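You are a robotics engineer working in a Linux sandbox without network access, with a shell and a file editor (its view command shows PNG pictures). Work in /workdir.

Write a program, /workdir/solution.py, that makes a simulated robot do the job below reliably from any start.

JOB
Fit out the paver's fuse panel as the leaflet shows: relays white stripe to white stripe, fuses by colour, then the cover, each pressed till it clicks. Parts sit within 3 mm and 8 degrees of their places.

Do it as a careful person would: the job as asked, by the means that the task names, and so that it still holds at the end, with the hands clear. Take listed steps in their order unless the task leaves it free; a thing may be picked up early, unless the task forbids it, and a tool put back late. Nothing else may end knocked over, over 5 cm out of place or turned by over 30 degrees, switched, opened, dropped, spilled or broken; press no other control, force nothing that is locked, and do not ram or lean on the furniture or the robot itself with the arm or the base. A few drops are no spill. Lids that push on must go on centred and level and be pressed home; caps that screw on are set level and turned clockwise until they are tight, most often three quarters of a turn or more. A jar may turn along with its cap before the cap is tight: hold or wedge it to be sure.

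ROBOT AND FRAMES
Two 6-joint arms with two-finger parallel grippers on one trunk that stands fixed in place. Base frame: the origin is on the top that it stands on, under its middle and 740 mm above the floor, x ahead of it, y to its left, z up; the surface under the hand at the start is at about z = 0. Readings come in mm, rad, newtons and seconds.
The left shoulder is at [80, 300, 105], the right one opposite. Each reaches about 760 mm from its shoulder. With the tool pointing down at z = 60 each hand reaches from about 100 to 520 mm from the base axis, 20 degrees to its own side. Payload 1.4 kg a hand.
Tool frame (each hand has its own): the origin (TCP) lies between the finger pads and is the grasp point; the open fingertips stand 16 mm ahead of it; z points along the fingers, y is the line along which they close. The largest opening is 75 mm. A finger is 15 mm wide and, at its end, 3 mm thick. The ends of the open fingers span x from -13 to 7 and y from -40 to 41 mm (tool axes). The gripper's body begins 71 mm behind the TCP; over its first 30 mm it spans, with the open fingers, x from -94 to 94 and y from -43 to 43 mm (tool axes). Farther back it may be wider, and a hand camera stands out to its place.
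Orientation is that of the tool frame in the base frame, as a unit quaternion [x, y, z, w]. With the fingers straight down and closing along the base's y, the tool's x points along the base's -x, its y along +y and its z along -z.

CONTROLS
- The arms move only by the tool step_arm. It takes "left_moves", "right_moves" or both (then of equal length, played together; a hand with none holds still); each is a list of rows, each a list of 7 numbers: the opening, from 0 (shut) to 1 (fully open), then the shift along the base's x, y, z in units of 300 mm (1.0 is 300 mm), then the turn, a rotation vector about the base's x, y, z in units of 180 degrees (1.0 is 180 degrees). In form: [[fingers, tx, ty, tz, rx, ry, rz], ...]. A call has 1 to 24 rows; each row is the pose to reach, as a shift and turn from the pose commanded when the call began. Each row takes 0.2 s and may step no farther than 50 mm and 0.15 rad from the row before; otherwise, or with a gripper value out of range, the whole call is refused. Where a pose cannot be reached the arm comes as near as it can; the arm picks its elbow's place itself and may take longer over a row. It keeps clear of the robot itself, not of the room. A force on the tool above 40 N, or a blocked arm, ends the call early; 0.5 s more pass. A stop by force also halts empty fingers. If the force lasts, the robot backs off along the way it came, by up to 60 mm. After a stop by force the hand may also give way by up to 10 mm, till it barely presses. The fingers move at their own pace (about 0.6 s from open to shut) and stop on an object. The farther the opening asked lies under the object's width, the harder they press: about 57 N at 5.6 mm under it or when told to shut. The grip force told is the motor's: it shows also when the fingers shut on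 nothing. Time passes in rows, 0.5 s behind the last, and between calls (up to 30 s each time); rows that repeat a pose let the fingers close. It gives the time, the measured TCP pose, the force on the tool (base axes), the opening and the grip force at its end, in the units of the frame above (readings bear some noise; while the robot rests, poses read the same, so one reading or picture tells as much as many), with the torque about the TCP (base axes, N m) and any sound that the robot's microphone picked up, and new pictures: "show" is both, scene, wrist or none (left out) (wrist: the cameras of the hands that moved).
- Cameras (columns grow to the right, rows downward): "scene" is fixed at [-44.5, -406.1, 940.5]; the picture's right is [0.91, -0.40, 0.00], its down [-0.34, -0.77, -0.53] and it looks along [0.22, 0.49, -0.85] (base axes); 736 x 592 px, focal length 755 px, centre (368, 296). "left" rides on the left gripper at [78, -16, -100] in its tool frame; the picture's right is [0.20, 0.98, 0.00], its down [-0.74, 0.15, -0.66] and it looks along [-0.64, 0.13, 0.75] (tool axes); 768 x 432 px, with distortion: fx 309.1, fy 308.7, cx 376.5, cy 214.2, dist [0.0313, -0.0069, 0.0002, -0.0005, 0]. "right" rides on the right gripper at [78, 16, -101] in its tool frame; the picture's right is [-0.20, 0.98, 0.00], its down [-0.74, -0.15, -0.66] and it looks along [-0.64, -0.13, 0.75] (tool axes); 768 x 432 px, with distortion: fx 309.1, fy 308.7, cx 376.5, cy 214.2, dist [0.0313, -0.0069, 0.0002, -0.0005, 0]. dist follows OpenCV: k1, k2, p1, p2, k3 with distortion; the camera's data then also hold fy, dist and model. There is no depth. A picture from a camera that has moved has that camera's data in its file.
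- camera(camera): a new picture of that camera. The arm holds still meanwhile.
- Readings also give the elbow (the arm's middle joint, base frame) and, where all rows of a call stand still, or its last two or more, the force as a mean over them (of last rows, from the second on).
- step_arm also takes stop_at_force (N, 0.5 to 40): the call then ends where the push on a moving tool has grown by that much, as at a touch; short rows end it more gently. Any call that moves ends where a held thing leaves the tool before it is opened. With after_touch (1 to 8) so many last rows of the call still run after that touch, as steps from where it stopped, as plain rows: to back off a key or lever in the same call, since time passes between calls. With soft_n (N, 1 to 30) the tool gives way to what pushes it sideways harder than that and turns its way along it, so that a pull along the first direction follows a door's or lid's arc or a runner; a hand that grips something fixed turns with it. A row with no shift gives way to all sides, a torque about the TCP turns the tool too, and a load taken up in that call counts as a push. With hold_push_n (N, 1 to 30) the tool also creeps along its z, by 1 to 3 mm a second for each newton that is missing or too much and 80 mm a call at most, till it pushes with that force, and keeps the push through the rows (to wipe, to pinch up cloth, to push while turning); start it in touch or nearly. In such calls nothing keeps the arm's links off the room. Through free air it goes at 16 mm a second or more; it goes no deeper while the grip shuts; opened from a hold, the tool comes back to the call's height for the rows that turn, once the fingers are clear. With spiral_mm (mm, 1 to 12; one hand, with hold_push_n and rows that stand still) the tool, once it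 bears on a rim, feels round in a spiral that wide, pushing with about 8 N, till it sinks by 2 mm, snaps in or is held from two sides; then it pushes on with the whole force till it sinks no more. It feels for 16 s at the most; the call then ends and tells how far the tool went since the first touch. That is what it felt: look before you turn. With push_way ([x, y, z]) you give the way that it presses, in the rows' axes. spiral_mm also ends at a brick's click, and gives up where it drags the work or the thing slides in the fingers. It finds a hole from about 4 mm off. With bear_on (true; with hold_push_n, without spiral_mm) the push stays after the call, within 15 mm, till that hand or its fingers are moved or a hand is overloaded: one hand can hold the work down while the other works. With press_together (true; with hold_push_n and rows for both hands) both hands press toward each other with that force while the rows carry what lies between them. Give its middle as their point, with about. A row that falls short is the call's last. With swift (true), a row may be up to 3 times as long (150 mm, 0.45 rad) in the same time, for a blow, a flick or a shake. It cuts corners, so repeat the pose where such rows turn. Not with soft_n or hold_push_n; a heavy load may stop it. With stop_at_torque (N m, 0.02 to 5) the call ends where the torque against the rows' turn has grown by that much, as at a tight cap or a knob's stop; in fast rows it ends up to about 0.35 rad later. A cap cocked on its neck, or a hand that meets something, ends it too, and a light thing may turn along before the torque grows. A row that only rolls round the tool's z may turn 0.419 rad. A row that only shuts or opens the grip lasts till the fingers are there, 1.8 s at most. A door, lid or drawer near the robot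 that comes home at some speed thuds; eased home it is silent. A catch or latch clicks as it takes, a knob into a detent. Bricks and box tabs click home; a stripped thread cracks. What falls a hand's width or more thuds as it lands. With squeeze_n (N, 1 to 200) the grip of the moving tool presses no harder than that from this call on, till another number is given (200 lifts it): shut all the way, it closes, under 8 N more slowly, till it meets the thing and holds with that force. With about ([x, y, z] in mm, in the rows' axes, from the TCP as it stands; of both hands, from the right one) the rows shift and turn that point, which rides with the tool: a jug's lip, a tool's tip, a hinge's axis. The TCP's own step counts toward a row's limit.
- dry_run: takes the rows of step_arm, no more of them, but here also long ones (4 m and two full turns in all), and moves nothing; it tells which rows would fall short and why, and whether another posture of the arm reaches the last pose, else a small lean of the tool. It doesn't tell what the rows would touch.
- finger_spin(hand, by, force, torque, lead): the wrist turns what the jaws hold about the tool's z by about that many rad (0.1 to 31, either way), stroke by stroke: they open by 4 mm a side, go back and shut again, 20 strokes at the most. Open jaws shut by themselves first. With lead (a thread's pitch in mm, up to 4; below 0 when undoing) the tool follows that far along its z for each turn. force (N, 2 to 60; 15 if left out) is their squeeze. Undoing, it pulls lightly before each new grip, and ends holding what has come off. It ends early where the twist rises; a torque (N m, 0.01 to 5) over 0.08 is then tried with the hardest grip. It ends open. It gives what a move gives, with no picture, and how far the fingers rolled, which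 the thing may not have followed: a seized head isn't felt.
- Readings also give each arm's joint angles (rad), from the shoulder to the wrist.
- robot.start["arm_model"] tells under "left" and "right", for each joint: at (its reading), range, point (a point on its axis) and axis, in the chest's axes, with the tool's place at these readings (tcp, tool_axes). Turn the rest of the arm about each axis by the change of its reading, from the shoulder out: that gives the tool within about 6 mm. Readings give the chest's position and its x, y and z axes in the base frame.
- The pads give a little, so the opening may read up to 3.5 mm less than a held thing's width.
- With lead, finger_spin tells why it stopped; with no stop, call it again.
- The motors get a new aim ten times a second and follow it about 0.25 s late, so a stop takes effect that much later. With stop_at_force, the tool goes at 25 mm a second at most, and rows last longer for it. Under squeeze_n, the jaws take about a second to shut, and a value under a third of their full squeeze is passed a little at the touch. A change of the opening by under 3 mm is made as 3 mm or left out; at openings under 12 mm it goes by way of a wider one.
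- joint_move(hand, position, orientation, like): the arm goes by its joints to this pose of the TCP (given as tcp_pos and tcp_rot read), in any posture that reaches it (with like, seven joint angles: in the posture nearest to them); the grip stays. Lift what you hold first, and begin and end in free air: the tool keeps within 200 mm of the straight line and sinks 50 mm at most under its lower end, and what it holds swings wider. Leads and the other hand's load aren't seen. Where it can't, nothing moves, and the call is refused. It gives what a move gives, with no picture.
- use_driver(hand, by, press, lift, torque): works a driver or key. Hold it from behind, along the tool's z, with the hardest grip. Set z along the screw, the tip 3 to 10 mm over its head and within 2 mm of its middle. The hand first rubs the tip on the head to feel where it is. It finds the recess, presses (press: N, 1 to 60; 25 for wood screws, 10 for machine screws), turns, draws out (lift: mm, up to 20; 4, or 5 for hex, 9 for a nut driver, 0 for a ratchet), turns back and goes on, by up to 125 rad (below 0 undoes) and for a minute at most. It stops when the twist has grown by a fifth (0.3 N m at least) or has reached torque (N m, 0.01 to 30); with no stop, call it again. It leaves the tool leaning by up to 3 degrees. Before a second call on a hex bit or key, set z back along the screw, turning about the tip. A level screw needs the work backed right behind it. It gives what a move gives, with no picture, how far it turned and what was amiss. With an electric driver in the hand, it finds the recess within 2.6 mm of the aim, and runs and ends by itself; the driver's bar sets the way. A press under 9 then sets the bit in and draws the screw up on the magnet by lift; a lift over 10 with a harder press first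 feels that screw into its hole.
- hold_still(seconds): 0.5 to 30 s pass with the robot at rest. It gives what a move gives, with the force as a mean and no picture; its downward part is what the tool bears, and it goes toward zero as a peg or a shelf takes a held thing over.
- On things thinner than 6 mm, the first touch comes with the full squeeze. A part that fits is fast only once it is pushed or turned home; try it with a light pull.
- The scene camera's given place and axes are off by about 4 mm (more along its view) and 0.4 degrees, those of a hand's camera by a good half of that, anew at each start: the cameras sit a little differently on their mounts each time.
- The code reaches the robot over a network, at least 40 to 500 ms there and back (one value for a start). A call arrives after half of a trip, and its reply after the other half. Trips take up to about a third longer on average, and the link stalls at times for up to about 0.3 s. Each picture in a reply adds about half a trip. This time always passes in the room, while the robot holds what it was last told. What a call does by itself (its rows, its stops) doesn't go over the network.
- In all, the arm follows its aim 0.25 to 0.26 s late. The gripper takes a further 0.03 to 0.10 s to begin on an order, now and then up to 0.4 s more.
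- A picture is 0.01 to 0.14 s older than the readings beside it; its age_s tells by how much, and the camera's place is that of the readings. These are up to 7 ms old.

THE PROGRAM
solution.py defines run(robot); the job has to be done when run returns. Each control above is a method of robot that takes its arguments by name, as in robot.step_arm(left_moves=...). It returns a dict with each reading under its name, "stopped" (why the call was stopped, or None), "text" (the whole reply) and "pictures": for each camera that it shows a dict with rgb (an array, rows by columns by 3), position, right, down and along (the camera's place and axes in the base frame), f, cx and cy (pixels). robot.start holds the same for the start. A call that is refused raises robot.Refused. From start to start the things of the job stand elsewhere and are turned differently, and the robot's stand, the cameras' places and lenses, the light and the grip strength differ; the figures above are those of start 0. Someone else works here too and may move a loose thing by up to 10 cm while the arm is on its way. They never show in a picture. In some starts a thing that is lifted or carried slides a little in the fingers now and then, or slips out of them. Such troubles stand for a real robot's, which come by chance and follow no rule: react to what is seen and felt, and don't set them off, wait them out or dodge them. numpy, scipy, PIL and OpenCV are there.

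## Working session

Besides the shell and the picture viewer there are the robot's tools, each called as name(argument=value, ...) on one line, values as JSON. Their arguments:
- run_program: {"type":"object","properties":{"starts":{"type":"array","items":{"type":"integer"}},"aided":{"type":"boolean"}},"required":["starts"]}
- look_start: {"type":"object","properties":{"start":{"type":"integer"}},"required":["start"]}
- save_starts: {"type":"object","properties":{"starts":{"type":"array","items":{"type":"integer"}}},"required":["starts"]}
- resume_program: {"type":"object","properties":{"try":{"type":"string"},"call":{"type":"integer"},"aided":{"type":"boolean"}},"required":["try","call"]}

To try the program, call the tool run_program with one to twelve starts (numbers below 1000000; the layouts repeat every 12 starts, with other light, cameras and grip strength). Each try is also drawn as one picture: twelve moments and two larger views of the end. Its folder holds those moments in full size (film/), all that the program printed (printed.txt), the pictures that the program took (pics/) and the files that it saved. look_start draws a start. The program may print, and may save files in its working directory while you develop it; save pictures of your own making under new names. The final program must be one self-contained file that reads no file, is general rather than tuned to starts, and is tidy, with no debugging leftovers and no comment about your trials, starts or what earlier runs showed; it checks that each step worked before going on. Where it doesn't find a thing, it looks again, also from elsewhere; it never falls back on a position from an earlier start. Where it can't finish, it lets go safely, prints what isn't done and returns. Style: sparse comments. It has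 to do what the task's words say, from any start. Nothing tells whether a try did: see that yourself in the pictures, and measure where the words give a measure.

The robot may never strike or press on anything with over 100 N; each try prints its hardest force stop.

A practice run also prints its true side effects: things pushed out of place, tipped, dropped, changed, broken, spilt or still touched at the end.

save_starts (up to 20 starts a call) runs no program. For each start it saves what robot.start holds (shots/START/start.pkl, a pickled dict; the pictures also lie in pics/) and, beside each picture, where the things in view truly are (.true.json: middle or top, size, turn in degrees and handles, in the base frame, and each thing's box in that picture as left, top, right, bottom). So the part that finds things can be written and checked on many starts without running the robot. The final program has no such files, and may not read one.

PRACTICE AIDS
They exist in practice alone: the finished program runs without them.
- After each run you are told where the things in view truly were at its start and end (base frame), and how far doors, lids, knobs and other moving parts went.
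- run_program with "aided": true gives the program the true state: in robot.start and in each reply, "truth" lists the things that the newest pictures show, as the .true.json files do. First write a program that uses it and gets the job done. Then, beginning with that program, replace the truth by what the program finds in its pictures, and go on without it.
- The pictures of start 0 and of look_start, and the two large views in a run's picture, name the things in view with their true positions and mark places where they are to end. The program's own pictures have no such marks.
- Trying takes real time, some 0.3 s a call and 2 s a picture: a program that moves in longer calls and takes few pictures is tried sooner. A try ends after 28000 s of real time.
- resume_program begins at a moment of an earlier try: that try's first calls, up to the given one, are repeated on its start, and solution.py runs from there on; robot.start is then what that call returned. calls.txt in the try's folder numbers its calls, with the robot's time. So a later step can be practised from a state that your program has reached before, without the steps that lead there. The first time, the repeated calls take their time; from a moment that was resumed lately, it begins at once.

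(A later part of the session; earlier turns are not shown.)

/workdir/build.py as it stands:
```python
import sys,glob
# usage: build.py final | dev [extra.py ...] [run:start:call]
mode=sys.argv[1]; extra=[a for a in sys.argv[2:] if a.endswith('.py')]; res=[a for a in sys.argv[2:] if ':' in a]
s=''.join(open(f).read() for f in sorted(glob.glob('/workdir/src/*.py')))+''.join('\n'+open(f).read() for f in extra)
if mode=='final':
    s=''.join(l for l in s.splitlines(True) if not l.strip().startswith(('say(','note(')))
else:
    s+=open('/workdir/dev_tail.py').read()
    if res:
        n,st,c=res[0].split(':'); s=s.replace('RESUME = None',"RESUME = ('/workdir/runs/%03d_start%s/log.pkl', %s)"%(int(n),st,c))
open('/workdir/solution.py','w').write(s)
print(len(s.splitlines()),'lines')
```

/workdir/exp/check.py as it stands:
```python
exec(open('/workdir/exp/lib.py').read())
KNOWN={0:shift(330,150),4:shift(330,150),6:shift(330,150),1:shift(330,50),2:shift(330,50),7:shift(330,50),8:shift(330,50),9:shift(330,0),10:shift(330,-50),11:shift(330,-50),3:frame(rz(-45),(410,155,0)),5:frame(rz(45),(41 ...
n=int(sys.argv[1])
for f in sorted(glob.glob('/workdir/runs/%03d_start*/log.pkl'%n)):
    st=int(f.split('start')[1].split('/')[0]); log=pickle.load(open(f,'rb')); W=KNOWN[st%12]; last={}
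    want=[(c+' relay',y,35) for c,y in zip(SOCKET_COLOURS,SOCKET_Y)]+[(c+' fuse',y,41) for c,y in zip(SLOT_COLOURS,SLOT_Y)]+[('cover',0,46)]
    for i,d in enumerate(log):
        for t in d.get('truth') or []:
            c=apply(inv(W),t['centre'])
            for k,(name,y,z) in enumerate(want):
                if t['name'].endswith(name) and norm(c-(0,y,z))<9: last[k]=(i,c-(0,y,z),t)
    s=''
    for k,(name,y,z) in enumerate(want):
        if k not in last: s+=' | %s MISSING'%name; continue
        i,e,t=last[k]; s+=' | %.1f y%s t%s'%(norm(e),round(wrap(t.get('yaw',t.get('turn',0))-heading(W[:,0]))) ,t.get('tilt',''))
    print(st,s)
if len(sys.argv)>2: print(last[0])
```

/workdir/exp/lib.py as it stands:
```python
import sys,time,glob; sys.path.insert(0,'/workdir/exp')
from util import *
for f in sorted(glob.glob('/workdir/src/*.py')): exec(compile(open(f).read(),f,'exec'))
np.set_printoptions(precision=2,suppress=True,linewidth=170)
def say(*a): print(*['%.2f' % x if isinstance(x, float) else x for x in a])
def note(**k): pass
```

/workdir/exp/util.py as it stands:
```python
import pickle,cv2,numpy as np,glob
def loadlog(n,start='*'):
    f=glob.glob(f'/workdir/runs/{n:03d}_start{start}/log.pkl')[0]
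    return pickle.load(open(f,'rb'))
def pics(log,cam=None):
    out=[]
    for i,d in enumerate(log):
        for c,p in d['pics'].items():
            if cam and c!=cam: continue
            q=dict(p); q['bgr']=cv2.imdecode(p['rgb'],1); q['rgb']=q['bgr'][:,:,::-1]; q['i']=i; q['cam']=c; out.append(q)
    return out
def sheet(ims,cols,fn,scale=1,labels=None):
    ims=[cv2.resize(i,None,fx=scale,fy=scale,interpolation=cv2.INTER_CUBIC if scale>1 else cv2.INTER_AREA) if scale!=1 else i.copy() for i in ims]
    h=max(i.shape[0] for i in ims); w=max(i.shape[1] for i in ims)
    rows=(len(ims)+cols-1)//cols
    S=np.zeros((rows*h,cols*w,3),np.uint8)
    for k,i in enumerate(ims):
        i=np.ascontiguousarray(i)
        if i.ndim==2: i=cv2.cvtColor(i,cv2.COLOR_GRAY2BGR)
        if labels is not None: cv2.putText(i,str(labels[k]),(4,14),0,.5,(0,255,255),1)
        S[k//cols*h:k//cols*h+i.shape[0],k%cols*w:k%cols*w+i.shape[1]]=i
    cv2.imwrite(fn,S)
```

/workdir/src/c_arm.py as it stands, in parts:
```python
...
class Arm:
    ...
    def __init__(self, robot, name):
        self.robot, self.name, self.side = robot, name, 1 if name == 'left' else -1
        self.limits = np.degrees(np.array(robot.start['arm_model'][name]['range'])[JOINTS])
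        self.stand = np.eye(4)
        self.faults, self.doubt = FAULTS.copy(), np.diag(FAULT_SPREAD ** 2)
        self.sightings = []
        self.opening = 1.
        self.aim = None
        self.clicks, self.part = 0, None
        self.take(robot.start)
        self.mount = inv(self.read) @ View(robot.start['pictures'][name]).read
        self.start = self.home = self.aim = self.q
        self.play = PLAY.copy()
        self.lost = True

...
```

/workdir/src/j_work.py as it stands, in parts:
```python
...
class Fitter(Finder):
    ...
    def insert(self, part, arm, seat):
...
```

run_program(starts=[60,61,62,63,64,65,66,67,68,69], aided=true)

```text
start 60: the program ran to its end; ended at 1403 s after 852 calls; force stops 0; side effects: none; picture: runs/021_start60/film.png
truly, at the start (base frame, mm): orange fuse middle [333.0, -101.0, 4.0], turned 75.0 degrees; yellow fuse middle [88.0, 98.0, 4.0], turned 103.0 degrees; green fuse middle [171.0, 84.0, 4.0], turned 107.0 degrees; blue fuse middle [198.0, -138.0, 22.0], turned 61.0 degrees; green fuse middle [81.0, 10.0, 4.0], turned -13.0 degrees; red fuse middle [124.0, -186.0, 4.0], turned 117.0 degrees; grey relay middle [232.0, 326.0, 14.0], turned -12.0 degrees; brown relay middle [219.0, 159.0, 14.0], turned 79.0 degrees; grey relay middle [135.0, 174.0, 14.0], turned 84.0 degrees; fuse panel cover middle [240.0, 436.0, 18.0], turned 8.0 degrees; terminals box middle [665.0, -330.0, 30.0], turned -95.0 degrees; fuse panel leaflet middle [534.0, -21.0, 133.0], turned -96.0 degrees; contact cleaner can middle [665.0, 650.0, 99.0], turned -70.0 degrees
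truly, at the end (base frame, mm): fuse panel cover middle [330.0, 150.0, 46.0], turned -90.0 degrees
The panel is fitted out.

calls 853 pics 107 cpu 70

start 61: the program ran to its end; ended at 1369 s after 879 calls; force stops 0; side effects: none; picture: runs/021_start61/film.png
truly, at the start (base frame, mm): orange fuse middle [383.0, -180.0, 4.0], turned -166.0 degrees; yellow fuse middle [142.0, -49.0, 4.0], turned -50.0 degrees; green fuse middle [256.0, -83.0, 4.0], turned -177.0 degrees; blue fuse middle [314.0, -337.0, 4.0], turned -130.0 degrees; green fuse middle [147.0, -157.0, 4.0], turned 161.0 degrees; red fuse middle [176.0, -267.0, 4.0], turned 89.0 degrees; grey relay middle [183.0, 190.0, 14.0], turned -57.0 degrees; brown relay middle [77.0, 54.0, 14.0], turned 61.0 degrees; grey relay middle [187.0, 57.0, 14.0], turned -147.0 degrees; fuse panel cover middle [387.0, 391.0, 18.0], turned 58.0 degrees; terminals box middle [665.0, -430.0, 30.0], turned -95.0 degrees; fuse panel leaflet middle [578.0, 20.0, 133.0], turned -84.0 degrees; contact cleaner can middle [665.0, 550.0, 99.0], turned -70.0 degrees
truly, at the end (base frame, mm): fuse panel cover middle [330.0, 50.0, 46.0], turned -90.0 degrees
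The panel is fitted out.

calls 880 pics 118 cpu 61

start 62: the program ran to its end; ended at 1954 s after 1836 calls; force stops 0; side effects: none; picture: runs/021_start62/film.png
truly, at the start (base frame, mm): orange fuse middle [215.0, -106.0, 22.0], turned -90.0 degrees; yellow fuse middle [255.0, -65.0, 4.0], turned -101.0 degrees; green fuse middle [103.0, -62.0, 4.0], turned 96.0 degrees; blue fuse middle [27.0, -175.0, 4.0], turned 49.0 degrees; green fuse middle [303.0, -222.0, 4.0], turned 35.0 degrees; red fuse middle [143.0, -172.0, 4.0], turned -84.0 degrees; grey relay middle [176.0, 208.0, 14.0], turned -14.0 degrees; brown relay middle [141.0, -8.0, 14.0], turned -2.0 degrees; grey relay middle [237.0, 142.0, 14.0], turned -165.0 degrees; fuse panel cover middle [393.0, 310.0, 18.0], turned -28.0 degrees; fuse panel leaflet middle [535.0, -32.0, 133.0], turned -110.0 degrees; contact cleaner can middle [665.0, 550.0, 99.0], turned -70.0 degrees; terminals box middle [665.0, -430.0, 30.0], turned -95.0 degrees
truly, at the end (base frame, mm): orange fuse middle [330.0, 35.0, 41.0], turned 90.0 degrees; yellow fuse middle [330.0, 16.0, 41.0], turned 90.0 degrees; green fuse middle [330.0, -3.0, 41.0], turned 90.0 degrees; blue fuse middle [27.0, -175.0, 4.0], turned 49.0 degrees; green fuse middle [329.0, -41.0, 41.0], turned 90.0 degrees; red fuse middle [329.0, -60.0, 41.0], turned -90.0 degrees; grey relay middle [330.0, 149.0, 35.0], turned -90.0 degrees; brown relay middle [330.0, 109.0, 35.0], turned -90.0 degrees; grey relay middle [330.0, 69.0, 35.0], turned -89.0 degrees; fuse panel cover middle [393.0, 310.0, 18.0], turned -28.0 degrees
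Not fitted: blue fuse, cover

calls 1837 pics 124 cpu 166

start 63: the program ran to its end; ended at 1440 s after 871 calls; force stops 0; side effects: none; picture: runs/021_start63/film.png
truly, at the start (base frame, mm): orange fuse middle [134.0, 233.0, 4.0], turned 19.0 degrees; yellow fuse middle [211.0, 270.0, 4.0], turned -102.0 degrees; green fuse middle [272.0, 122.0, 4.0], turned 47.0 degrees; blue fuse middle [87.0, 165.0, 4.0], turned -175.0 degrees; green fuse middle [216.0, 25.0, 4.0], turned -143.0 degrees; red fuse middle [296.0, -35.0, 4.0], turned -105.0 degrees; grey relay middle [346.0, 442.0, 14.0], turned 118.0 degrees; brown relay middle [294.0, 322.0, 14.0], turned 5.0 degrees; grey relay middle [416.0, 317.0, 14.0], turned 38.0 degrees; fuse panel cover middle [631.0, 313.0, 18.0], turned -46.0 degrees; terminals box middle [308.0, -421.0, 30.0], turned -140.0 degrees; fuse panel leaflet middle [571.0, -21.0, 133.0], turned -134.0 degrees
truly, at the end (base frame, mm): fuse panel cover middle [410.0, 156.0, 46.0], turned -135.0 degrees
The panel is fitted out.

calls 872 pics 124 cpu 64

start 64: the program ran to its end; ended at 1627 s after 1038 calls; force stops 0; side effects: none; picture: runs/021_start64/film.png
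truly, at the start (base frame, mm): orange fuse middle [170.0, -19.0, 4.0], turned -77.0 degrees; yellow fuse middle [61.0, 83.0, 4.0], turned -84.0 degrees; green fuse middle [215.0, 32.0, 22.0], turned -90.0 degrees; blue fuse middle [159.0, -196.0, 4.0], turned 32.0 degrees; green fuse middle [83.0, -48.0, 4.0], turned -91.0 degrees; grey relay middle [214.0, 290.0, 14.0], turned -161.0 degrees; brown relay middle [114.0, 197.0, 14.0], turned -143.0 degrees; grey relay middle [159.0, 115.0, 14.0], turned 58.0 degrees; fuse panel cover middle [287.0, 442.0, 18.0], turned -155.0 degrees; fuse panel leaflet middle [548.0, 59.0, 133.0], turned -77.0 degrees; terminals box middle [665.0, -330.0, 30.0], turned -95.0 degrees; contact cleaner can middle [665.0, 650.0, 99.0], turned -70.0 degrees
truly, at the end (base frame, mm): fuse panel cover middle [330.0, 150.0, 46.0], turned 90.0 degrees
The panel is fitted out.

calls 1039 pics 125 cpu 95

start 65: the program ran to its end; ended at 1276 s after 826 calls; force stops 1, the hardest at 40 N; side effects: none; picture: runs/021_start65/film.png
truly, at the start (base frame, mm): orange fuse middle [271.0, -392.0, 4.0], turned -41.0 degrees; yellow fuse middle [324.0, -338.0, 4.0], turned -103.0 degrees; green fuse middle [387.0, -363.0, 4.0], turned 179.0 degrees; blue fuse middle [570.0, -290.0, 4.0], turned 74.0 degrees; green fuse middle [443.0, -458.0, 4.0], turned 29.0 degrees; red fuse middle [541.0, -355.0, 4.0], turned 41.0 degrees; grey relay middle [172.0, -49.0, 14.0], turned 13.0 degrees; brown relay middle [331.0, -226.0, 14.0], turned 128.0 degrees; grey relay middle [214.0, -178.0, 14.0], turned -76.0 degrees; fuse panel cover middle [293.0, 143.0, 18.0], turned -28.0 degrees; contact cleaner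 can middle [293.0, 435.0, 99.0], turned -25.0 degrees; fuse panel leaflet middle [605.0, -63.0, 133.0], turned -49.0 degrees
truly, at the end (base frame, mm): grey relay middle [397.0, -142.0, 35.0], turned -45.0 degrees; brown relay middle [369.0, -114.0, 35.0], turned -45.0 degrees; grey relay middle [340.0, -86.0, 35.0], turned -45.0 degrees; fuse panel cover middle [410.0, -156.0, 46.0], turned -45.0 degrees; contact cleaner can middle [293.0, 435.0, 99.0], turned -25.0 degrees; penetrating oil can middle [-11.0, 739.0, 99.0], turned -45.0 degrees
The panel is fitted out.

calls 827 pics 113 cpu 57

start 66: the program ran to its end; ended at 1283 s after 945 calls; force stops 0; side effects: none; picture: runs/021_start66/film.png
truly, at the start (base frame, mm): orange fuse middle [73.0, 59.0, 4.0], turned -47.0 degrees; yellow fuse middle [256.0, 62.0, 4.0], turned -106.0 degrees; green fuse middle [148.0, 70.0, 4.0], turned -165.0 degrees; blue fuse middle [202.0, -172.0, 5.0], turned -102.0 degrees; green fuse middle [66.0, -49.0, 4.0], turned 80.0 degrees; red fuse middle [120.0, -40.0, 4.0], turned 110.0 degrees; grey relay middle [218.0, 220.0, 14.0], turned 169.0 degrees; brown relay middle [170.0, 149.0, 14.0], turned -24.0 degrees; grey relay middle [150.0, 223.0, 14.0], turned 61.0 degrees; fuse panel cover middle [393.0, 443.0, 18.0], turned 14.0 degrees; fuse panel leaflet middle [524.0, 55.0, 133.0], turned -94.0 degrees; terminals box middle [665.0, -330.0, 30.0], turned -95.0 degrees; contact cleaner can middle [665.0, 650.0, 99.0], turned -70.0 degrees
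truly, at the end (base frame, mm): fuse panel cover middle [330.0, 150.0, 46.0], turned -90.0 degrees
The panel is fitted out.

calls 946 pics 115 cpu 80

start 67: the program ran to its end; ended at 1274 s after 806 calls; force stops 1, the hardest at 40 N; side effects: none; picture: runs/021_start67/film.png
truly, at the start (base frame, mm): orange fuse middle [336.0, -168.0, 4.0], turned -81.0 degrees; yellow fuse middle [261.0, -44.0, 8.0], turned 156.0 degrees; green fuse middle [97.0, 3.0, 4.0], turned 55.0 degrees; blue fuse middle [222.0, -275.0, 5.0], turned -80.0 degrees; green fuse middle [138.0, -109.0, 4.0], turned -12.0 degrees; red fuse middle [287.0, -222.0, 4.0], turned 173.0 degrees; grey relay middle [151.0, 182.0, 14.0], turned -132.0 degrees; brown relay middle [133.0, 80.0, 14.0], turned 147.0 degrees; grey relay middle [214.0, 141.0, 14.0], turned 139.0 degrees; fuse panel cover middle [322.0, 383.0, 18.0], turned -50.0 degrees; fuse panel leaflet middle [551.0, 57.0, 133.0], turned -91.0 degrees; terminals box middle [665.0, -430.0, 30.0], turned -95.0 degrees; contact cleaner can middle [665.0, 550.0, 99.0], turned -70.0 degrees
truly, at the end (base frame, mm): fuse panel cover middle [330.0, 50.0, 46.0], turned -90.0 degrees
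The panel is fitted out.

calls 807 pics 111 cpu 54

start 68: the program ran to its end; ended at 1459 s after 791 calls; force stops 1, the hardest at 40 N; side effects: none; picture: runs/021_start68/film.png
truly, at the start (base frame, mm): orange fuse middle [145.0, -91.0, 4.0], turned 70.0 degrees; yellow fuse middle [149.0, 60.0, 4.0], turned -170.0 degrees; green fuse middle [261.0, -51.0, 9.0], turned 136.0 degrees; blue fuse middle [317.0, -184.0, 4.0], turned -155.0 degrees; red fuse middle [133.0, -171.0, 4.0], turned 46.0 degrees; grey relay middle [232.0, 192.0, 14.0], turned -99.0 degrees; brown relay middle [215.0, 104.0, 14.0], turned -92.0 degrees; grey relay middle [150.0, 207.0, 14.0], turned 37.0 degrees; fuse panel cover middle [241.0, 354.0, 18.0], turned 143.0 degrees; fuse panel leaflet middle [541.0, 17.0, 133.0], turned -93.0 degrees; terminals box middle [665.0, -430.0, 30.0], turned -95.0 degrees; contact cleaner can middle [665.0, 550.0, 99.0], turned -70.0 degrees
truly, at the end (base frame, mm): fuse panel cover middle [330.0, 50.0, 46.0], turned 90.0 degrees
The panel is fitted out.

calls 792 pics 113 cpu 74

start 69: the program ran to its end; ended at 1329 s after 873 calls; force stops 0; side effects: none; picture: runs/021_start69/film.png
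truly, at the start (base frame, mm): orange fuse middle [258.0, -118.0, 10.0], turned 94.0 degrees; yellow fuse middle [130.0, -11.0, 4.0], turned -96.0 degrees; green fuse middle [68.0, -72.0, 4.0], turned -78.0 degrees; blue fuse middle [244.0, -361.0, 4.0], turned -54.0 degrees; green fuse middle [83.0, -107.0, 4.0], turned 48.0 degrees; red fuse middle [325.0, -270.0, 4.0], turned 43.0 degrees; grey relay middle [267.0, 222.0, 14.0], turned -76.0 degrees; brown relay middle [223.0, 53.0, 14.0], turned 148.0 degrees; grey relay middle [222.0, 156.0, 14.0], turned 133.0 degrees; fuse panel cover middle [455.0, 311.0, 18.0], turned 87.0 degrees; fuse panel leaflet middle [526.0, -85.0, 133.0], turned -87.0 degrees; terminals box middle [665.0, -480.0, 30.0], turned -95.0 degrees; contact cleaner can middle [665.0, 500.0, 99.0], turned -70.0 degrees
truly, at the end (base frame, mm): fuse panel cover middle [330.0, 0.0, 46.0], turned -90.0 degrees
The panel is fitted out.

calls 874 pics 116 cpu 80
```

```bash
cd /workdir; python3 build.py final; cp solution.py /tmp/final_a.py; python3 exp/check.py 21; for s in 60 61 62 63 64 65 66 67 68 69; do echo "-- $s"; grep -E "inserted False|pressed|STOPPED|REFUSED|^[a-zA-Z]" runs/021_start$s/say.txt | cut -c1-170 | head -30; done
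```

```text
1989 lines
60  | 0.0 y-90 t2 | 0.0 y-90 t2 | 0.0 y-89 t1 | 1.4 y90 t0 | 1.0 y90 t1 | 1.0 y90 t0 | 1.0 y90 t0 | 0.0 y90 t0 | 0.0 y90 t0 | 0.0 y-90 t0
61  | 0.0 y-90 t2 | 0.0 y-90 t2 | 0.0 y-90 t2 | 1.0 y-90 t0 | 0.0 y-90 t0 | 1.0 y-90 t0 | 0.0 y-90 t1 | 1.0 y-90 t0 | 0.0 y-90 t0 | 0.0 y-90 t0
62  | 0.0 y-90 t1 | 0.0 y-90 t1 | 0.0 y-89 t1 | 0.0 y90 t2 | 0.0 y90 t1 | 0.0 y90 t0 | blue fuse MISSING | 1.0 y90 t0 | 1.0 y-90 t0 | cover MISSING
63  | 0.0 y-90 t1 | 0.4 y-90 t1 | 0.8 y-90 t0 | 0.7 y-90 t0 | 1.0 y-90 t0 | 0.7 y-90 t1 | 0.9 y-90 t0 | 1.5 y-90 t0 | 0.8 y-90 t0 | 1.0 y-90 t0
64  | 0.0 y-90 t2 | 1.0 y-90 t2 | 0.0 y-90 t2 | 1.0 y90 t0 | 1.0 y90 t0 | 1.0 y90 t0 | 1.0 y90 t0 | 1.0 y-90 t1 | 1.0 y90 t0 | 0.0 y90 t0
65  | 1.0 y-90 t1 | 1.0 y-90 t1 | 0.6 y-90 t1 | 0.7 y90 t1 | 1.0 y90 t1 | 0.7 y90 t0 | 1.1 y90 t1 | 0.7 y90 t0 | 1.4 y90 t0 | 1.0 y-90 t0
66  | 0.0 y-90 t2 | 0.0 y-90 t2 | 0.0 y-90 t1 | 1.0 y90 t0 | 1.0 y90 t0 | 0.0 y90 t0 | 1.0 y90 t0 | 1.0 y90 t0 | 1.4 y90 t0 | 0.0 y-90 t0
67  | 0.0 y-89 t1 | 0.0 y-90 t2 | 0.0 y-90 t2 | 1.0 y-90 t0 | 1.0 y-90 t0 | 1.0 y-90 t0 | 1.0 y-90 t0 | 1.0 y-90 t0 | 1.0 y-90 t0 | 0.0 y-90 t0
68  | 0.0 y-90 t2 | 0.0 y-90 t2 | 0.0 y-89 t1 | 0.0 y90 t0 | 1.0 y-90 t0 | 0.0 y-90 t0 | 1.4 y-90 t0 | 1.0 y-90 t0 | 1.0 y90 t0 | 0.0 y90 t0
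69  | 0.0 y-90 t1 | 0.0 y-90 t2 | 0.0 y-90 t1 | 1.0 y-90 t0 | 0.0 y-90 t0 | 1.4 y90 t0 | 0.0 y-90 t1 | 0.0 y-90 t0 | 1.0 y-90 t0 | 0.0 y-90 t0
-- 60
[343] inserted False 8.85 [-0.2  -0.23  9.46 -0.03 -0.03 -0.16]
orange fuse: something is in the way
red fuse: the right arm would come too near the robot
The panel is fitted out.
-- 61
[294] inserted False 7.73 [-0.96 -1.24  8.05 -0.15 -0.34 -0.2 ]
[313] inserted False 8.64 [ 0.24 -0.15  9.05 -0.22 -0.34  0.22]
grey relay: the left arm would come too near the robot
The panel is fitted out.
-- 62
brown relay: something is in the way
brown relay: the left arm would come too near the robot
blue fuse: there is no clear way
blue fuse: the left arm would come too near the robot
blue fuse: there is no way to bring it to its place
blue fuse: there is no clear way
blue fuse: there is no way to bring it to its place
blue fuse: the left arm stopped: out of reach
blue fuse: there is no way to bring it to its place
blue fuse: there is no way to bring it to its place
blue fuse: there is no way to bring it to its place
blue fuse: the left arm would come too near the robot
blue fuse: there is no way to bring it to its place
blue fuse: there is no way to bring it to its place
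blue fuse: there is no way to bring it to its place
blue fuse: there is no way to bring it to its place
Not fitted: blue fuse, cover
-- 63
[137] inserted False 8.64 [-0.95  2.01  9.38  0.19 -0.05  0.03]
[252] inserted False 8.03 [-0.75  0.73  7.81  0.05 -0.32  0.27]
[275] inserted False 8.39 [-0.39 -0.34  8.54  0.08 -0.36  0.22]
[286] inserted False 8.21 [ 0.39 -1.39  8.82 -0.37 -0.06 -0.1 ]
[304] inserted False 9.03 [-0.94 -0.1   8.85  0.13 -0.45  0.43]
[316] inserted False 8.65 [ 0.36  0.07  9.38 -0.08 -0.05 -0.07]
[333] inserted False 8.78 [ 0.17 -1.12  9.17  0.16 -0.61  0.01]
brown relay: it will not go in
The panel is fitted out.
-- 64
[335] inserted False 8.26 [-0.04  0.51  8.75 -0.03 -0.4   0.05]
[349] inserted False 8.60 [ 0.02 -1.72  8.92 -0.01 -0.45 -0.36]
[363] inserted False 9.90 [ 0.05  0.94 10.17  0.   -0.06  0.05]
yellow fuse: the left arm would come too near the robot
yellow fuse: something is in the way
The panel is fitted out.
-- 65
  [174] STOPPED stopped in row 4 (right hand): the force on the tool passed its limit at 40 N (the readings are from after the stop); the commanded pose is now the measur
[274] inserted False 7.79 [-0.03  1.33  8.13  0.06 -0.33  0.45]
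The panel is fitted out.
-- 66
grey relay: the left arm would come too near the robot
brown relay: the left arm stopped: out of reach
grey relay: something is in the way
The panel is fitted out.
-- 67
brown relay: something is in the way
  [295] STOPPED stopped in row 4 (left hand): the force on the tool passed its limit at 40 N (the readings are from after the stop); the commanded pose is now the measure
The panel is fitted out.
-- 68
[357] inserted False 8.80 [ 1.49  0.83  9.05 -0.07 -0.15  0.19]
  [368] STOPPED stopped in row 4 (left hand): the force on the tool passed its limit at 40 N (the readings are from after the stop); the commanded pose is now the measure
  [605] STOPPED stopped in row 3 (left hand): the held thing left the tool; the commanded pose is now the measured one
green fuse: the left arm stopped: stopped in row 3 (left hand): the held thing left the tool; the commanded pose is now the measured one
The panel is fitted out.
-- 69
orange fuse: something is in the way
green fuse: the right arm would come too near the robot
The panel is fitted out.
```

```bash
cd /workdir; grep -n -E "blue fuse" runs/021_start62/say.txt | cut -c1-170 | head -60; cat exp/show.py; cat exp/calls.py
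```

```text
30:[94]   try blue fuse [-308. -228.    4.] 0.72
31:[94]   fit blue fuse [-307.52 -230.27    4.1 ] [-0.65 -0.76  0.  ] 4 0.67 0.94
385:[662] == blue fuse take right 4.66 [-300. -222.   19.] tilt 30 t=943
386:blue fuse: there is no clear way
387:[731] == blue fuse take left 5.59 [-298. -219.   20.] tilt 45 t=1109
390:[739] recheck blue fuse 0.88 [0.84 0.48 1.  ] err [ 0.5 -0.5  0.1] tilt 90/89
391:blue fuse: the left arm would come too near the robot
392:blue fuse: there is no way to bring it to its place
393:[826]   try blue fuse [-300. -228.    4.] 3.41
394:[826]   fit blue fuse [-306.12 -230.65    4.1 ] [-0.66 -0.75  0.  ] 2 0.59 0.81
395:[893] == blue fuse take left 6.35 [-298. -220.   17.] tilt 42 t=1203
396:blue fuse: there is no clear way
397:blue fuse: there is no way to bring it to its place
481:[1112]   try blue fuse [-300. -232.    4.] 2.96
482:[1112]   fit blue fuse [-307.63 -229.15    4.1 ] [-0.66 -0.75  0.  ] 2 0.84 0.84
483:[1180] == blue fuse take left 6.66 [-307. -228.   17.] tilt 40 t=1437
484:blue fuse: the left arm stopped: out of reach
485:blue fuse: there is no way to bring it to its place
486:[1271]   try blue fuse [-304. -228.    4.] 3.58
487:[1271]   fit blue fuse [-306.56 -230.76    4.1 ] [-0.66 -0.75  0.  ] 2 0.90 0.96
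488:blue fuse: there is no way to bring it to its place
489:[1351]   try blue fuse [-304. -228.    4.] 3.59
490:[1351]   fit blue fuse [-307.8 -230.5    4.1] [-0.66 -0.75  0.  ] 2 0.88 0.97
491:blue fuse: there is no way to bring it to its place
492:[1437]   try blue fuse [-304. -236.    4.] 3.07
493:[1437]   fit blue fuse [-307.1 -228.7    4.1] [-0.65 -0.76  0.  ] 2 0.70 0.82
494:[1507] == blue fuse take left 7.91 [-297. -217.   16.] tilt 45 t=1714
497:[1522] recheck blue fuse 2.38 [0.87 0.78 1.  ] err [ 1.5 -0.8  0.1] tilt 90/89
498:blue fuse: the left arm would come too near the robot
499:blue fuse: there is no way to bring it to its place
500:[1605]   try blue fuse [-304. -228.    4.] 3.19
501:[1605]   fit blue fuse [-307.77 -231.13    4.1 ] [-0.66 -0.75  0.  ] 2 0.84 0.73
502:blue fuse: there is no way to bring it to its place
504:[1682]   try blue fuse [-304. -228.    4.] 3.61
505:[1682]   fit blue fuse [-307.14 -230.4     4.1 ] [-0.66 -0.75  0.  ] 2 0.84 0.93
506:blue fuse: there is no way to bring it to its place
507:[1760]   try blue fuse [-304. -228.    4.] 3.57
508:[1760]   fit blue fuse [-307.96 -231.06    3.11] [-0.65 -0.76  0.03] 2 0.97 0.98
509:blue fuse: there is no way to bring it to its place
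510:Not fitted: blue fuse, cover
exec(open('/workdir/exp/v5.py').read())
def logview(log,i):
    d=log[i]; c=[c for c in d['pics'] if c!='scene'][0]; p=d['pics'][c]
    v=View(dict(p,rgb=cv2.imdecode(p['rgb'],1)[:,:,::-1])); v.cam=c; v.pose=d['notes'].get('pose'); v.i=i; v.width=d.get(c+'_width'); v.q=d['notes'].get('q')
    return v
SH={'fuse':FUSE,'relay':RELAY,'cover':COVER}
if sys.argv[0].endswith('show.py'):
    n,st=sys.argv[1].split(':'); log=loadlog(int(n),st); ims=[];lab=[]
    for a in sys.argv[2:]:
        full=a.endswith('f'); i=int(a.rstrip('f'))
        while not log[i]['pics']: i+=1
        v=logview(log,i); fit=log[i]['notes'].get('fit')
        if full: ims.append(cv2.resize(v.rgb[:,:,::-1],(640,360)))
        elif fit and v.pose is not None:
            s=SH[fit[0].split()[-1]]; ims.append(draw(v,s,fit[1],130 if s is not COVER else 420,2 if s is not COVER else 260/420))
        else: ims.append(cv2.resize(v.rgb[130:300,290:460,::-1],(260,260)))
        lab.append(i)
    sheet(ims,2 if full else 5,'v/a.png',1,lab)
import sys; sys.path.insert(0,'/workdir/exp')
from util import *
np.set_printoptions(precision=1,suppress=True,linewidth=170)
n,st=sys.argv[1].split(':'); log=loadlog(int(n),st)
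for a in sys.argv[2:]:
    full=a.endswith('t'); a=a.rstrip('t'); lo,hi=(map(int,a.split('-')) if '-' in a else (int(a),int(a)))
    for i in range(lo,hi+1):
        d=log[i]; name,kw=d['call']; h=kw.get('hand') or ('left' if 'left_moves' in kw else 'right')
        if name=='step_arm' or name=='joint_move':
            rows=kw.get(h+'_moves',[[0]])
            print(i,h[0],name[:4],len(rows),'%.0f'%(rows[-1][0]*75),{k:v for k,v in kw.items() if k in('squeeze_n',)},'t%.1f'%d['time_s'],np.array(d[h+'_tcp_pos']),'q',np.degrees(d[h+'_joint angles'])[[0,1,3,4,5,6]].round(),'F',np.array(d[h+'_force']),'w',d[h+'_width'],d[h+'_finger_force'],d.get('heard') or '',d.get('stopped') or '')
        else: print(i,name)
        if full: print('    ',[l for l in d.get('text','').split('\n') if not l.startswith(('left_','right_','chest','time_s'))])
```

View /workdir/runs/021_start62/film.png

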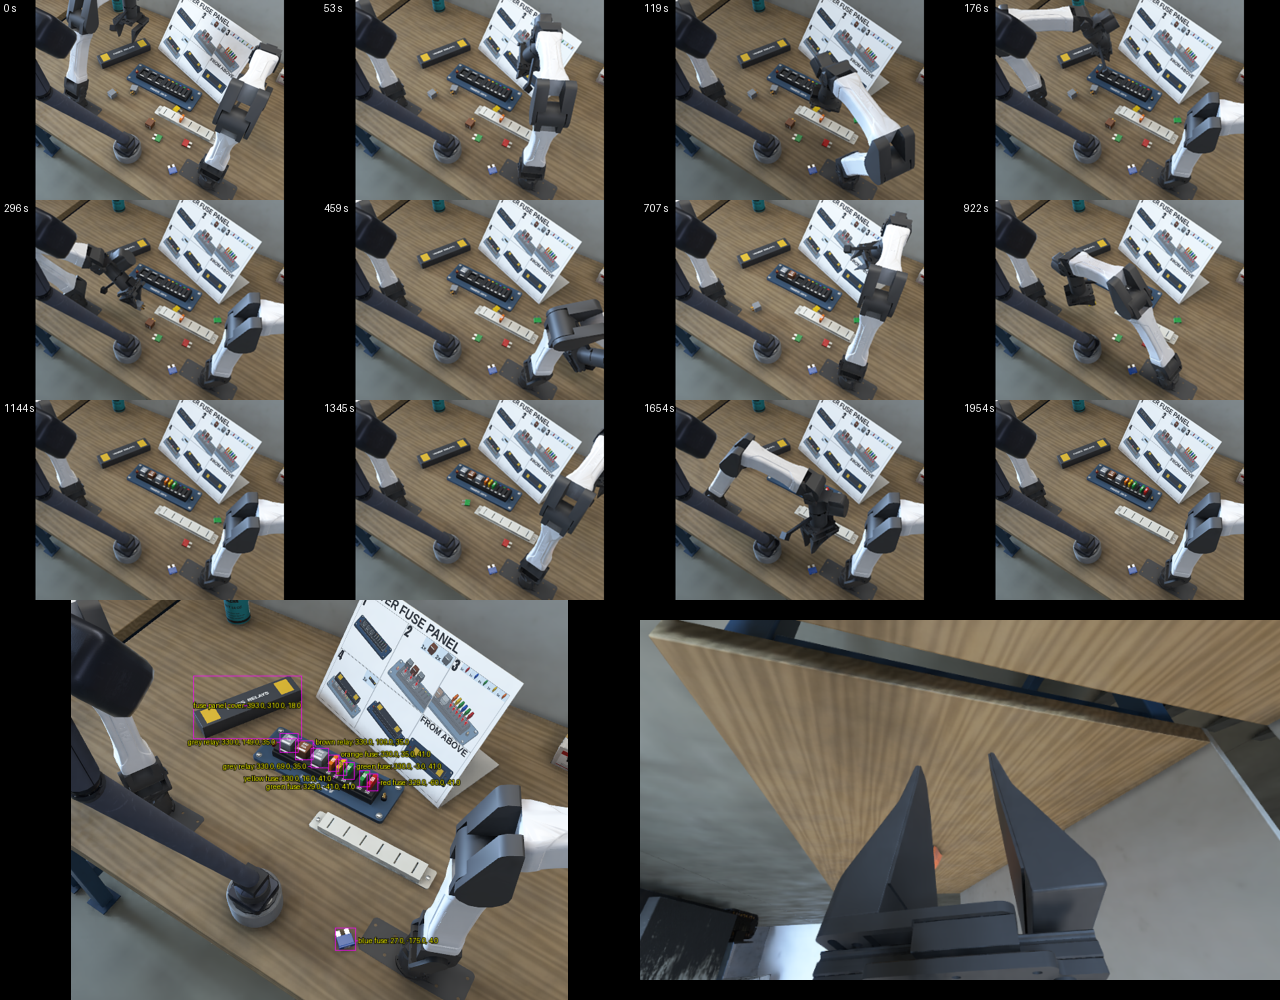

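```bash
cd /workdir; python3 - <<'E'
import sys; sys.path.insert(0,'/workdir/exp')
from util import *
import re,collections
log=loadlog(21,62)
C=collections.Counter()
ex={}
for i,d in enumerate(log):
    if d['call'][0]=='dry_run':
        t=d['text']; k=re.sub(r'-?\d+(\.\d+)?','#',t); k=re.sub(r'(#, )+#','#',k)[:420]
        C[k]+=1; ex[k]=(i,t)
for k,n in C.most_common(14): print(n,ex[k][0],ex[k][1][:700],'\n')
print(log[0]['arm_model']['right']['range'])
E
```

```text
551 1831 right hand would fall short: row 5, 6, 7, 8, 9, 10, 11 (row 5: the arm would meet the other arm; short by 68.0 mm and 0.471 rad; no clear posture reaches the last pose from here) 

338 1507 right hand would fall short: row 8, 9, 10, 11 (row 8: the arm would meet the robot's body; short by 53.0 mm and 0.07 rad; no clear posture reaches the last pose from here) 

280 1835 every row is in reach 

24 1832 left hand would fall short: row 8, 9, 10, 11 (row 8: the arm would meet the robot's body; short by 47.0 mm and 0.017 rad; no clear posture reaches the last pose from here) 

10 1516 left hand would fall short: row 22, 23 (row 22: the arm would meet the robot's body; short by 23.0 mm and 0.052 rad; another posture of the arm reaches the last pose) 

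7 1256 left hand would fall short: row 8, 9, 10, 11 (row 8: the arm would meet the robot's body; short by 40.0 mm and 0.017 rad; no clear posture reaches the last pose from here; it does with the tool turned by [-0.157, -0.122, 0.175] rad about the base axes) 

1 1264 right hand would fall short: row 5, 6, 7, 8, 9, 10, 11 (row 5: the arm would meet the other arm; short by 73.0 mm and 0.506 rad; no clear posture reaches the last pose from here; it does with the tool turned by [0.087, -0.436, 0.262] rad about the base axes) 

[[-2.58309, 3.01942], [-1.53589, 2.05949], [0.0, 0.0], [0.03491, 3.05433], [-1.53589, 1.53589], [0.03491, 3.10669], [-2.05949, 2.05949]]
```

```bash
cd /workdir; python3 exp/calls.py 21:62 731-746t 1180-1195t 1516-1530t | cut -c1-260 | grep -v "^ *\[\]"; sed -n 385,392p runs/021_start62/say.txt | cut -c1-200;  sed -n 494,499p runs/021_start62/say.txt | cut -c1-200
```

```text
731 dry_run
     ["right hand would fall short: row 7, 8, 9, 10, 11 (row 7: the arm would meet the robot's body; short by 26.0 mm and 0.14 rad; no clear posture reaches the last pose from here)"]
732 dry_run
     ['every row is in reach']
733 r step 24 46 {} t1143.9 [ 180.4 -564.1  222.1] q [-65.   1.  80.  81.  90.   0.] F [ 0.2  1.9 -5.4] w 46.0 0.1  
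     ["right joints allow a turn about the tool's z of: [2.094, -2.094]"]
734 dry_run
     ['every row is in reach']
735 l step 24 46 {} t1149.8 [443.6 161.8 151.3] q [ 15.  12.  89.  50.  74. -16.] F [-0.3  0.1  4. ] w 45.1 0.1  
     ["left joints allow a turn about the tool's z of: [1.745, -2.443]"]
736 dry_run
     ['every row is in reach']
737 l step 23 46 {} t1155.5 [  24.1 -173.    88.5] q [ 86.  20.  98.  22.  59. -31.] F [ 2.1 -0.9  4.2] w 45.1 0.1  
     ["left joints allow a turn about the tool's z of: [1.396, -2.618]"]
738 l join 1 0 {} t1156.4 [  19.8 -173.5   87.7] q [ 87.  20.  99.  21.  58. -31.] F [1.  0.3 4.6] w 45.1 0.0  
739 l step 1 46 {} t1157.4 [  18.7 -173.8   87.5] q [ 87.  20.  99.  21.  58. -31.] F [ 1.7 -0.4  4.4] w 45.1 0.1  
     ["left joints allow a turn about the tool's z of: [1.396, -2.618]"]
740 dry_run
     ["left hand would fall short: row 3, 4 (row 3: the arm would meet the robot's body; short by 8.0 mm and 0.017 rad; no clear posture reaches the last pose from here)"]
741 dry_run
     ['every row is in reach']
742 l step 6 46 {} t1160.2 [  22.9 -173.8  127.2] q [ 86.  19.  91.  31.  58. -31.] F [-1.1 -0.1 -4.9] w 45.1 0.1  
     ["left joints allow a turn about the tool's z of: [1.396, -2.618]"]
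743 dry_run
     ['right hand would fall short: row 6, 7, 8, 9, 10, 11 (row 6: the arm would meet the other arm; short by 19.0 mm and 0.07 rad; no clear posture reaches the last pose from here)']
744 dry_run
     ['right hand would fall short: row 6, 7, 8, 9, 10, 11 (row 6: the arm would meet the other arm; short by 50.0 mm and 0.192 rad; no clear posture reaches the last pose from here)']
745 dry_run
     ['right hand would fall short: row 6, 7, 8, 9, 10, 11 (row 6: the arm would meet the other arm; short by 21.0 mm and 0.07 rad; no clear posture reaches the last pose from here)']
746 dry_run
     ['right hand would fall short: row 6, 7, 8, 9, 10, 11 (row 6: the arm would meet the other arm; short by 3.0 mm and 0.017 rad; no clear posture reaches the last pose from here)']
1180 dry_run
     ["right hand would fall short: row 7, 8, 9, 10, 11 (row 7: the arm would meet the robot's body; short by 9.0 mm and 0.209 rad; no clear posture reaches the last pose from here)"]
1181 dry_run
     ['every row is in reach']
1182 r step 24 36 {} t1559.9 [ 270.3 -229.7  192.4] q [ 13. -20. 106.  75.  94.  48.] F [-4.   0.6 -5.6] w 36.1 0.0  
     ["right joints allow a turn about the tool's z of: [1.222, -3.142]"]
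1183 dry_run
     ['every row is in reach']
1184 r step 24 36 {} t1565.7 [ 181.8 -564.3  219.2] q [-65.   2.  81.  81.  90.   0.] F [-1.4  6.9 -6.1] w 36.1 0.0  
     ["right joints allow a turn about the tool's z of: [2.094, -2.094]"]
1185 dry_run
     ['every row is in reach']
1186 l step 24 39 {} t1571.6 [440.9 161.4 148.3] q [ 16.  14.  85.  54.  75. -17.] F [ 0.2 -0.4  3.1] w 38.9 0.0  
     ["left joints allow a turn about the tool's z of: [1.745, -2.443]"]
1187 dry_run
     ["left hand would fall short: row 22, 23 (row 22: the arm would meet the robot's body; short by 25.0 mm and 0.07 rad; another posture of the arm reaches the last pose)"]
1188 dry_run
     ['every row is in reach']
1189 l step 24 39 {} t1577.7 [  27.5 -185.6   92. ] q [ 87.  24.  90.  30.  62. -33.] F [0.6 0.2 4.2] w 38.9 0.2  
     ["left hand out of reach, approached as far as the arm can: row 24 (row 24: the arm would meet the robot's body; short by 16.0 mm and 0.035 rad)", "left joints allow a turn about the tool's z of: [1.396, 0.0]"]
1190 dry_run
     ['every row is in reach']
1191 l step 6 39 {} t1580.0 [  25.8 -184.1  117.8] q [ 87.  24.  84.  37.  61. -34.] F [-1.4  0.6 -5.8] w 38.9 0.1  
     ["left joints allow a turn about the tool's z of: [1.396, -2.793]"]
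1192 dry_run
     ['right hand would fall short: row 6, 7, 8, 9, 10, 11 (row 6: the arm would meet the other arm; short by 23.0 mm and 0.087 rad; no clear posture reaches the last pose from here)']
1193 dry_run
     ['right hand would fall short: row 6, 7, 8, 9, 10, 11 (row 6: the arm would meet the other arm; short by 50.0 mm and 0.192 rad; no clear posture reaches the last pose from here)']
1194 dry_run
     ['right hand would fall short: row 6, 7, 8, 9, 10, 11 (row 6: the arm would meet the other arm; short by 26.0 mm and 0.105 rad; no clear posture reaches the last pose from here)']
1195 dry_run
     ['right hand would fall short: row 6, 7, 8, 9, 10, 11 (row 6: the arm would meet the other arm; short by 3.0 mm and 0.017 rad; no clear posture reaches the last pose from here)']
1516 dry_run
     ["left hand would fall short: row 22, 23 (row 22: the arm would meet the robot's body; short by 23.0 mm and 0.052 rad; another posture of the arm reaches the last pose)"]
1517 dry_run
     ['every row is in reach']
1518 l step 24 46 {} t1781.3 [  15.9 -169.3   85. ] q [ 87.  19. 101.  20.  58. -31.] F [0.1 0.8 4.9] w 46.0 0.0  
     ["left joints allow a turn about the tool's z of: [1.396, -2.618]"]
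1519 dry_run
     ['every row is in reach']
1520 l step 1 46 {} t1782.5 [  15.3 -170.6   85.3] q [ 87.  19. 101.  20.  58. -31.] F [-0.1  1.8  3.1] w 46.0 0.0  
     ["left joints allow a turn about the tool's z of: [1.396, -2.618]"]
1521 l join 1 0 {} t1783.6 [  16.1 -170.6   81.3] q [ 87.  20. 101.  20.  58. -31.] F [-0.5  2.   3.1] w 46.0 0.0  
1522 l step 1 46 {} t1784.5 [  16.  -170.6   81.2] q [ 87.  20. 101.  20.  58. -31.] F [-1.   1.2  2.1] w 46.0 0.1  
     ["left joints allow a turn about the tool's z of: [1.396, -2.618]"]
1523 dry_run
     ["left hand would fall short: row 1, 2, 3, 4 (row 1: the arm would meet the robot's body; short by 5.0 mm and 0.017 rad; no clear posture reaches the last pose from here)"]
1524 dry_run
     ['every row is in reach']
1525 l step 6 46 {} t1787.2 [  19.2 -169.9  121.4] q [ 87.  18.  94.  29.  58. -32.] F [-0.2  0.5 -5. ] w 46.0 0.0  
     ["left joints allow a turn about the tool's z of: [1.396, -2.618]"]
1526 dry_run
     ['right hand would fall short: row 6, 7, 8, 9, 10, 11 (row 6: the arm would meet the other arm; short by 11.0 mm and 0.035 rad; no clear posture reaches the last pose from here)']
1527 dry_run
     ['right hand would fall short: row 6, 7, 8, 9, 10, 11 (row 6: the arm would meet the other arm; short by 45.0 mm and 0.157 rad; no clear posture reaches the last pose from here)']
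1528 dry_run
     ['right hand would fall short: row 6, 7, 8, 9, 10, 11 (row 6: the arm would meet the other arm; short by 13.0 mm and 0.052 rad; no clear posture reaches the last pose from here)']
1529 dry_run
     ['right hand would fall short: row 7, 8, 9, 10, 11 (row 7: the arm would meet the other arm; short by 67.0 mm and 0.314 rad; no clear posture reaches the last pose from here)']
1530 dry_run
     ['right hand would fall short: row 6, 7, 8, 9, 10, 11 (row 6: the arm would meet the other arm; short by 3.0 mm and 0.017 rad; no clear posture reaches the last pose from here)']
[662] == blue fuse take right 4.66 [-300. -222.   19.] tilt 30 t=943
blue fuse: there is no clear way
[731] == blue fuse take left 5.59 [-298. -219.   20.] tilt 45 t=1109
[738]   reset [ 0.74  1.45  1.12 -2.07 -1.47 -0.84]
[739]   way round 228.63 [229. 229. 168.]
[739] recheck blue fuse 0.88 [0.84 0.48 1.  ] err [ 0.5 -0.5  0.1] tilt 90/89
blue fuse: the left arm would come too near the robot
blue fuse: there is no way to bring it to its place
[1507] == blue fuse take left 7.91 [-297. -217.   16.] tilt 45 t=1714
[1521]   reset [ 0.16  1.5   0.42 -1.48 -1.33 -0.78]
[1522]   way round 268.18 [268. 268. 208.]
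[1522] recheck blue fuse 2.38 [0.87 0.78 1.  ] err [ 1.5 -0.8  0.1] tilt 90/89
blue fuse: the left arm would come too near the robot
blue fuse: there is no way to bring it to its place
```

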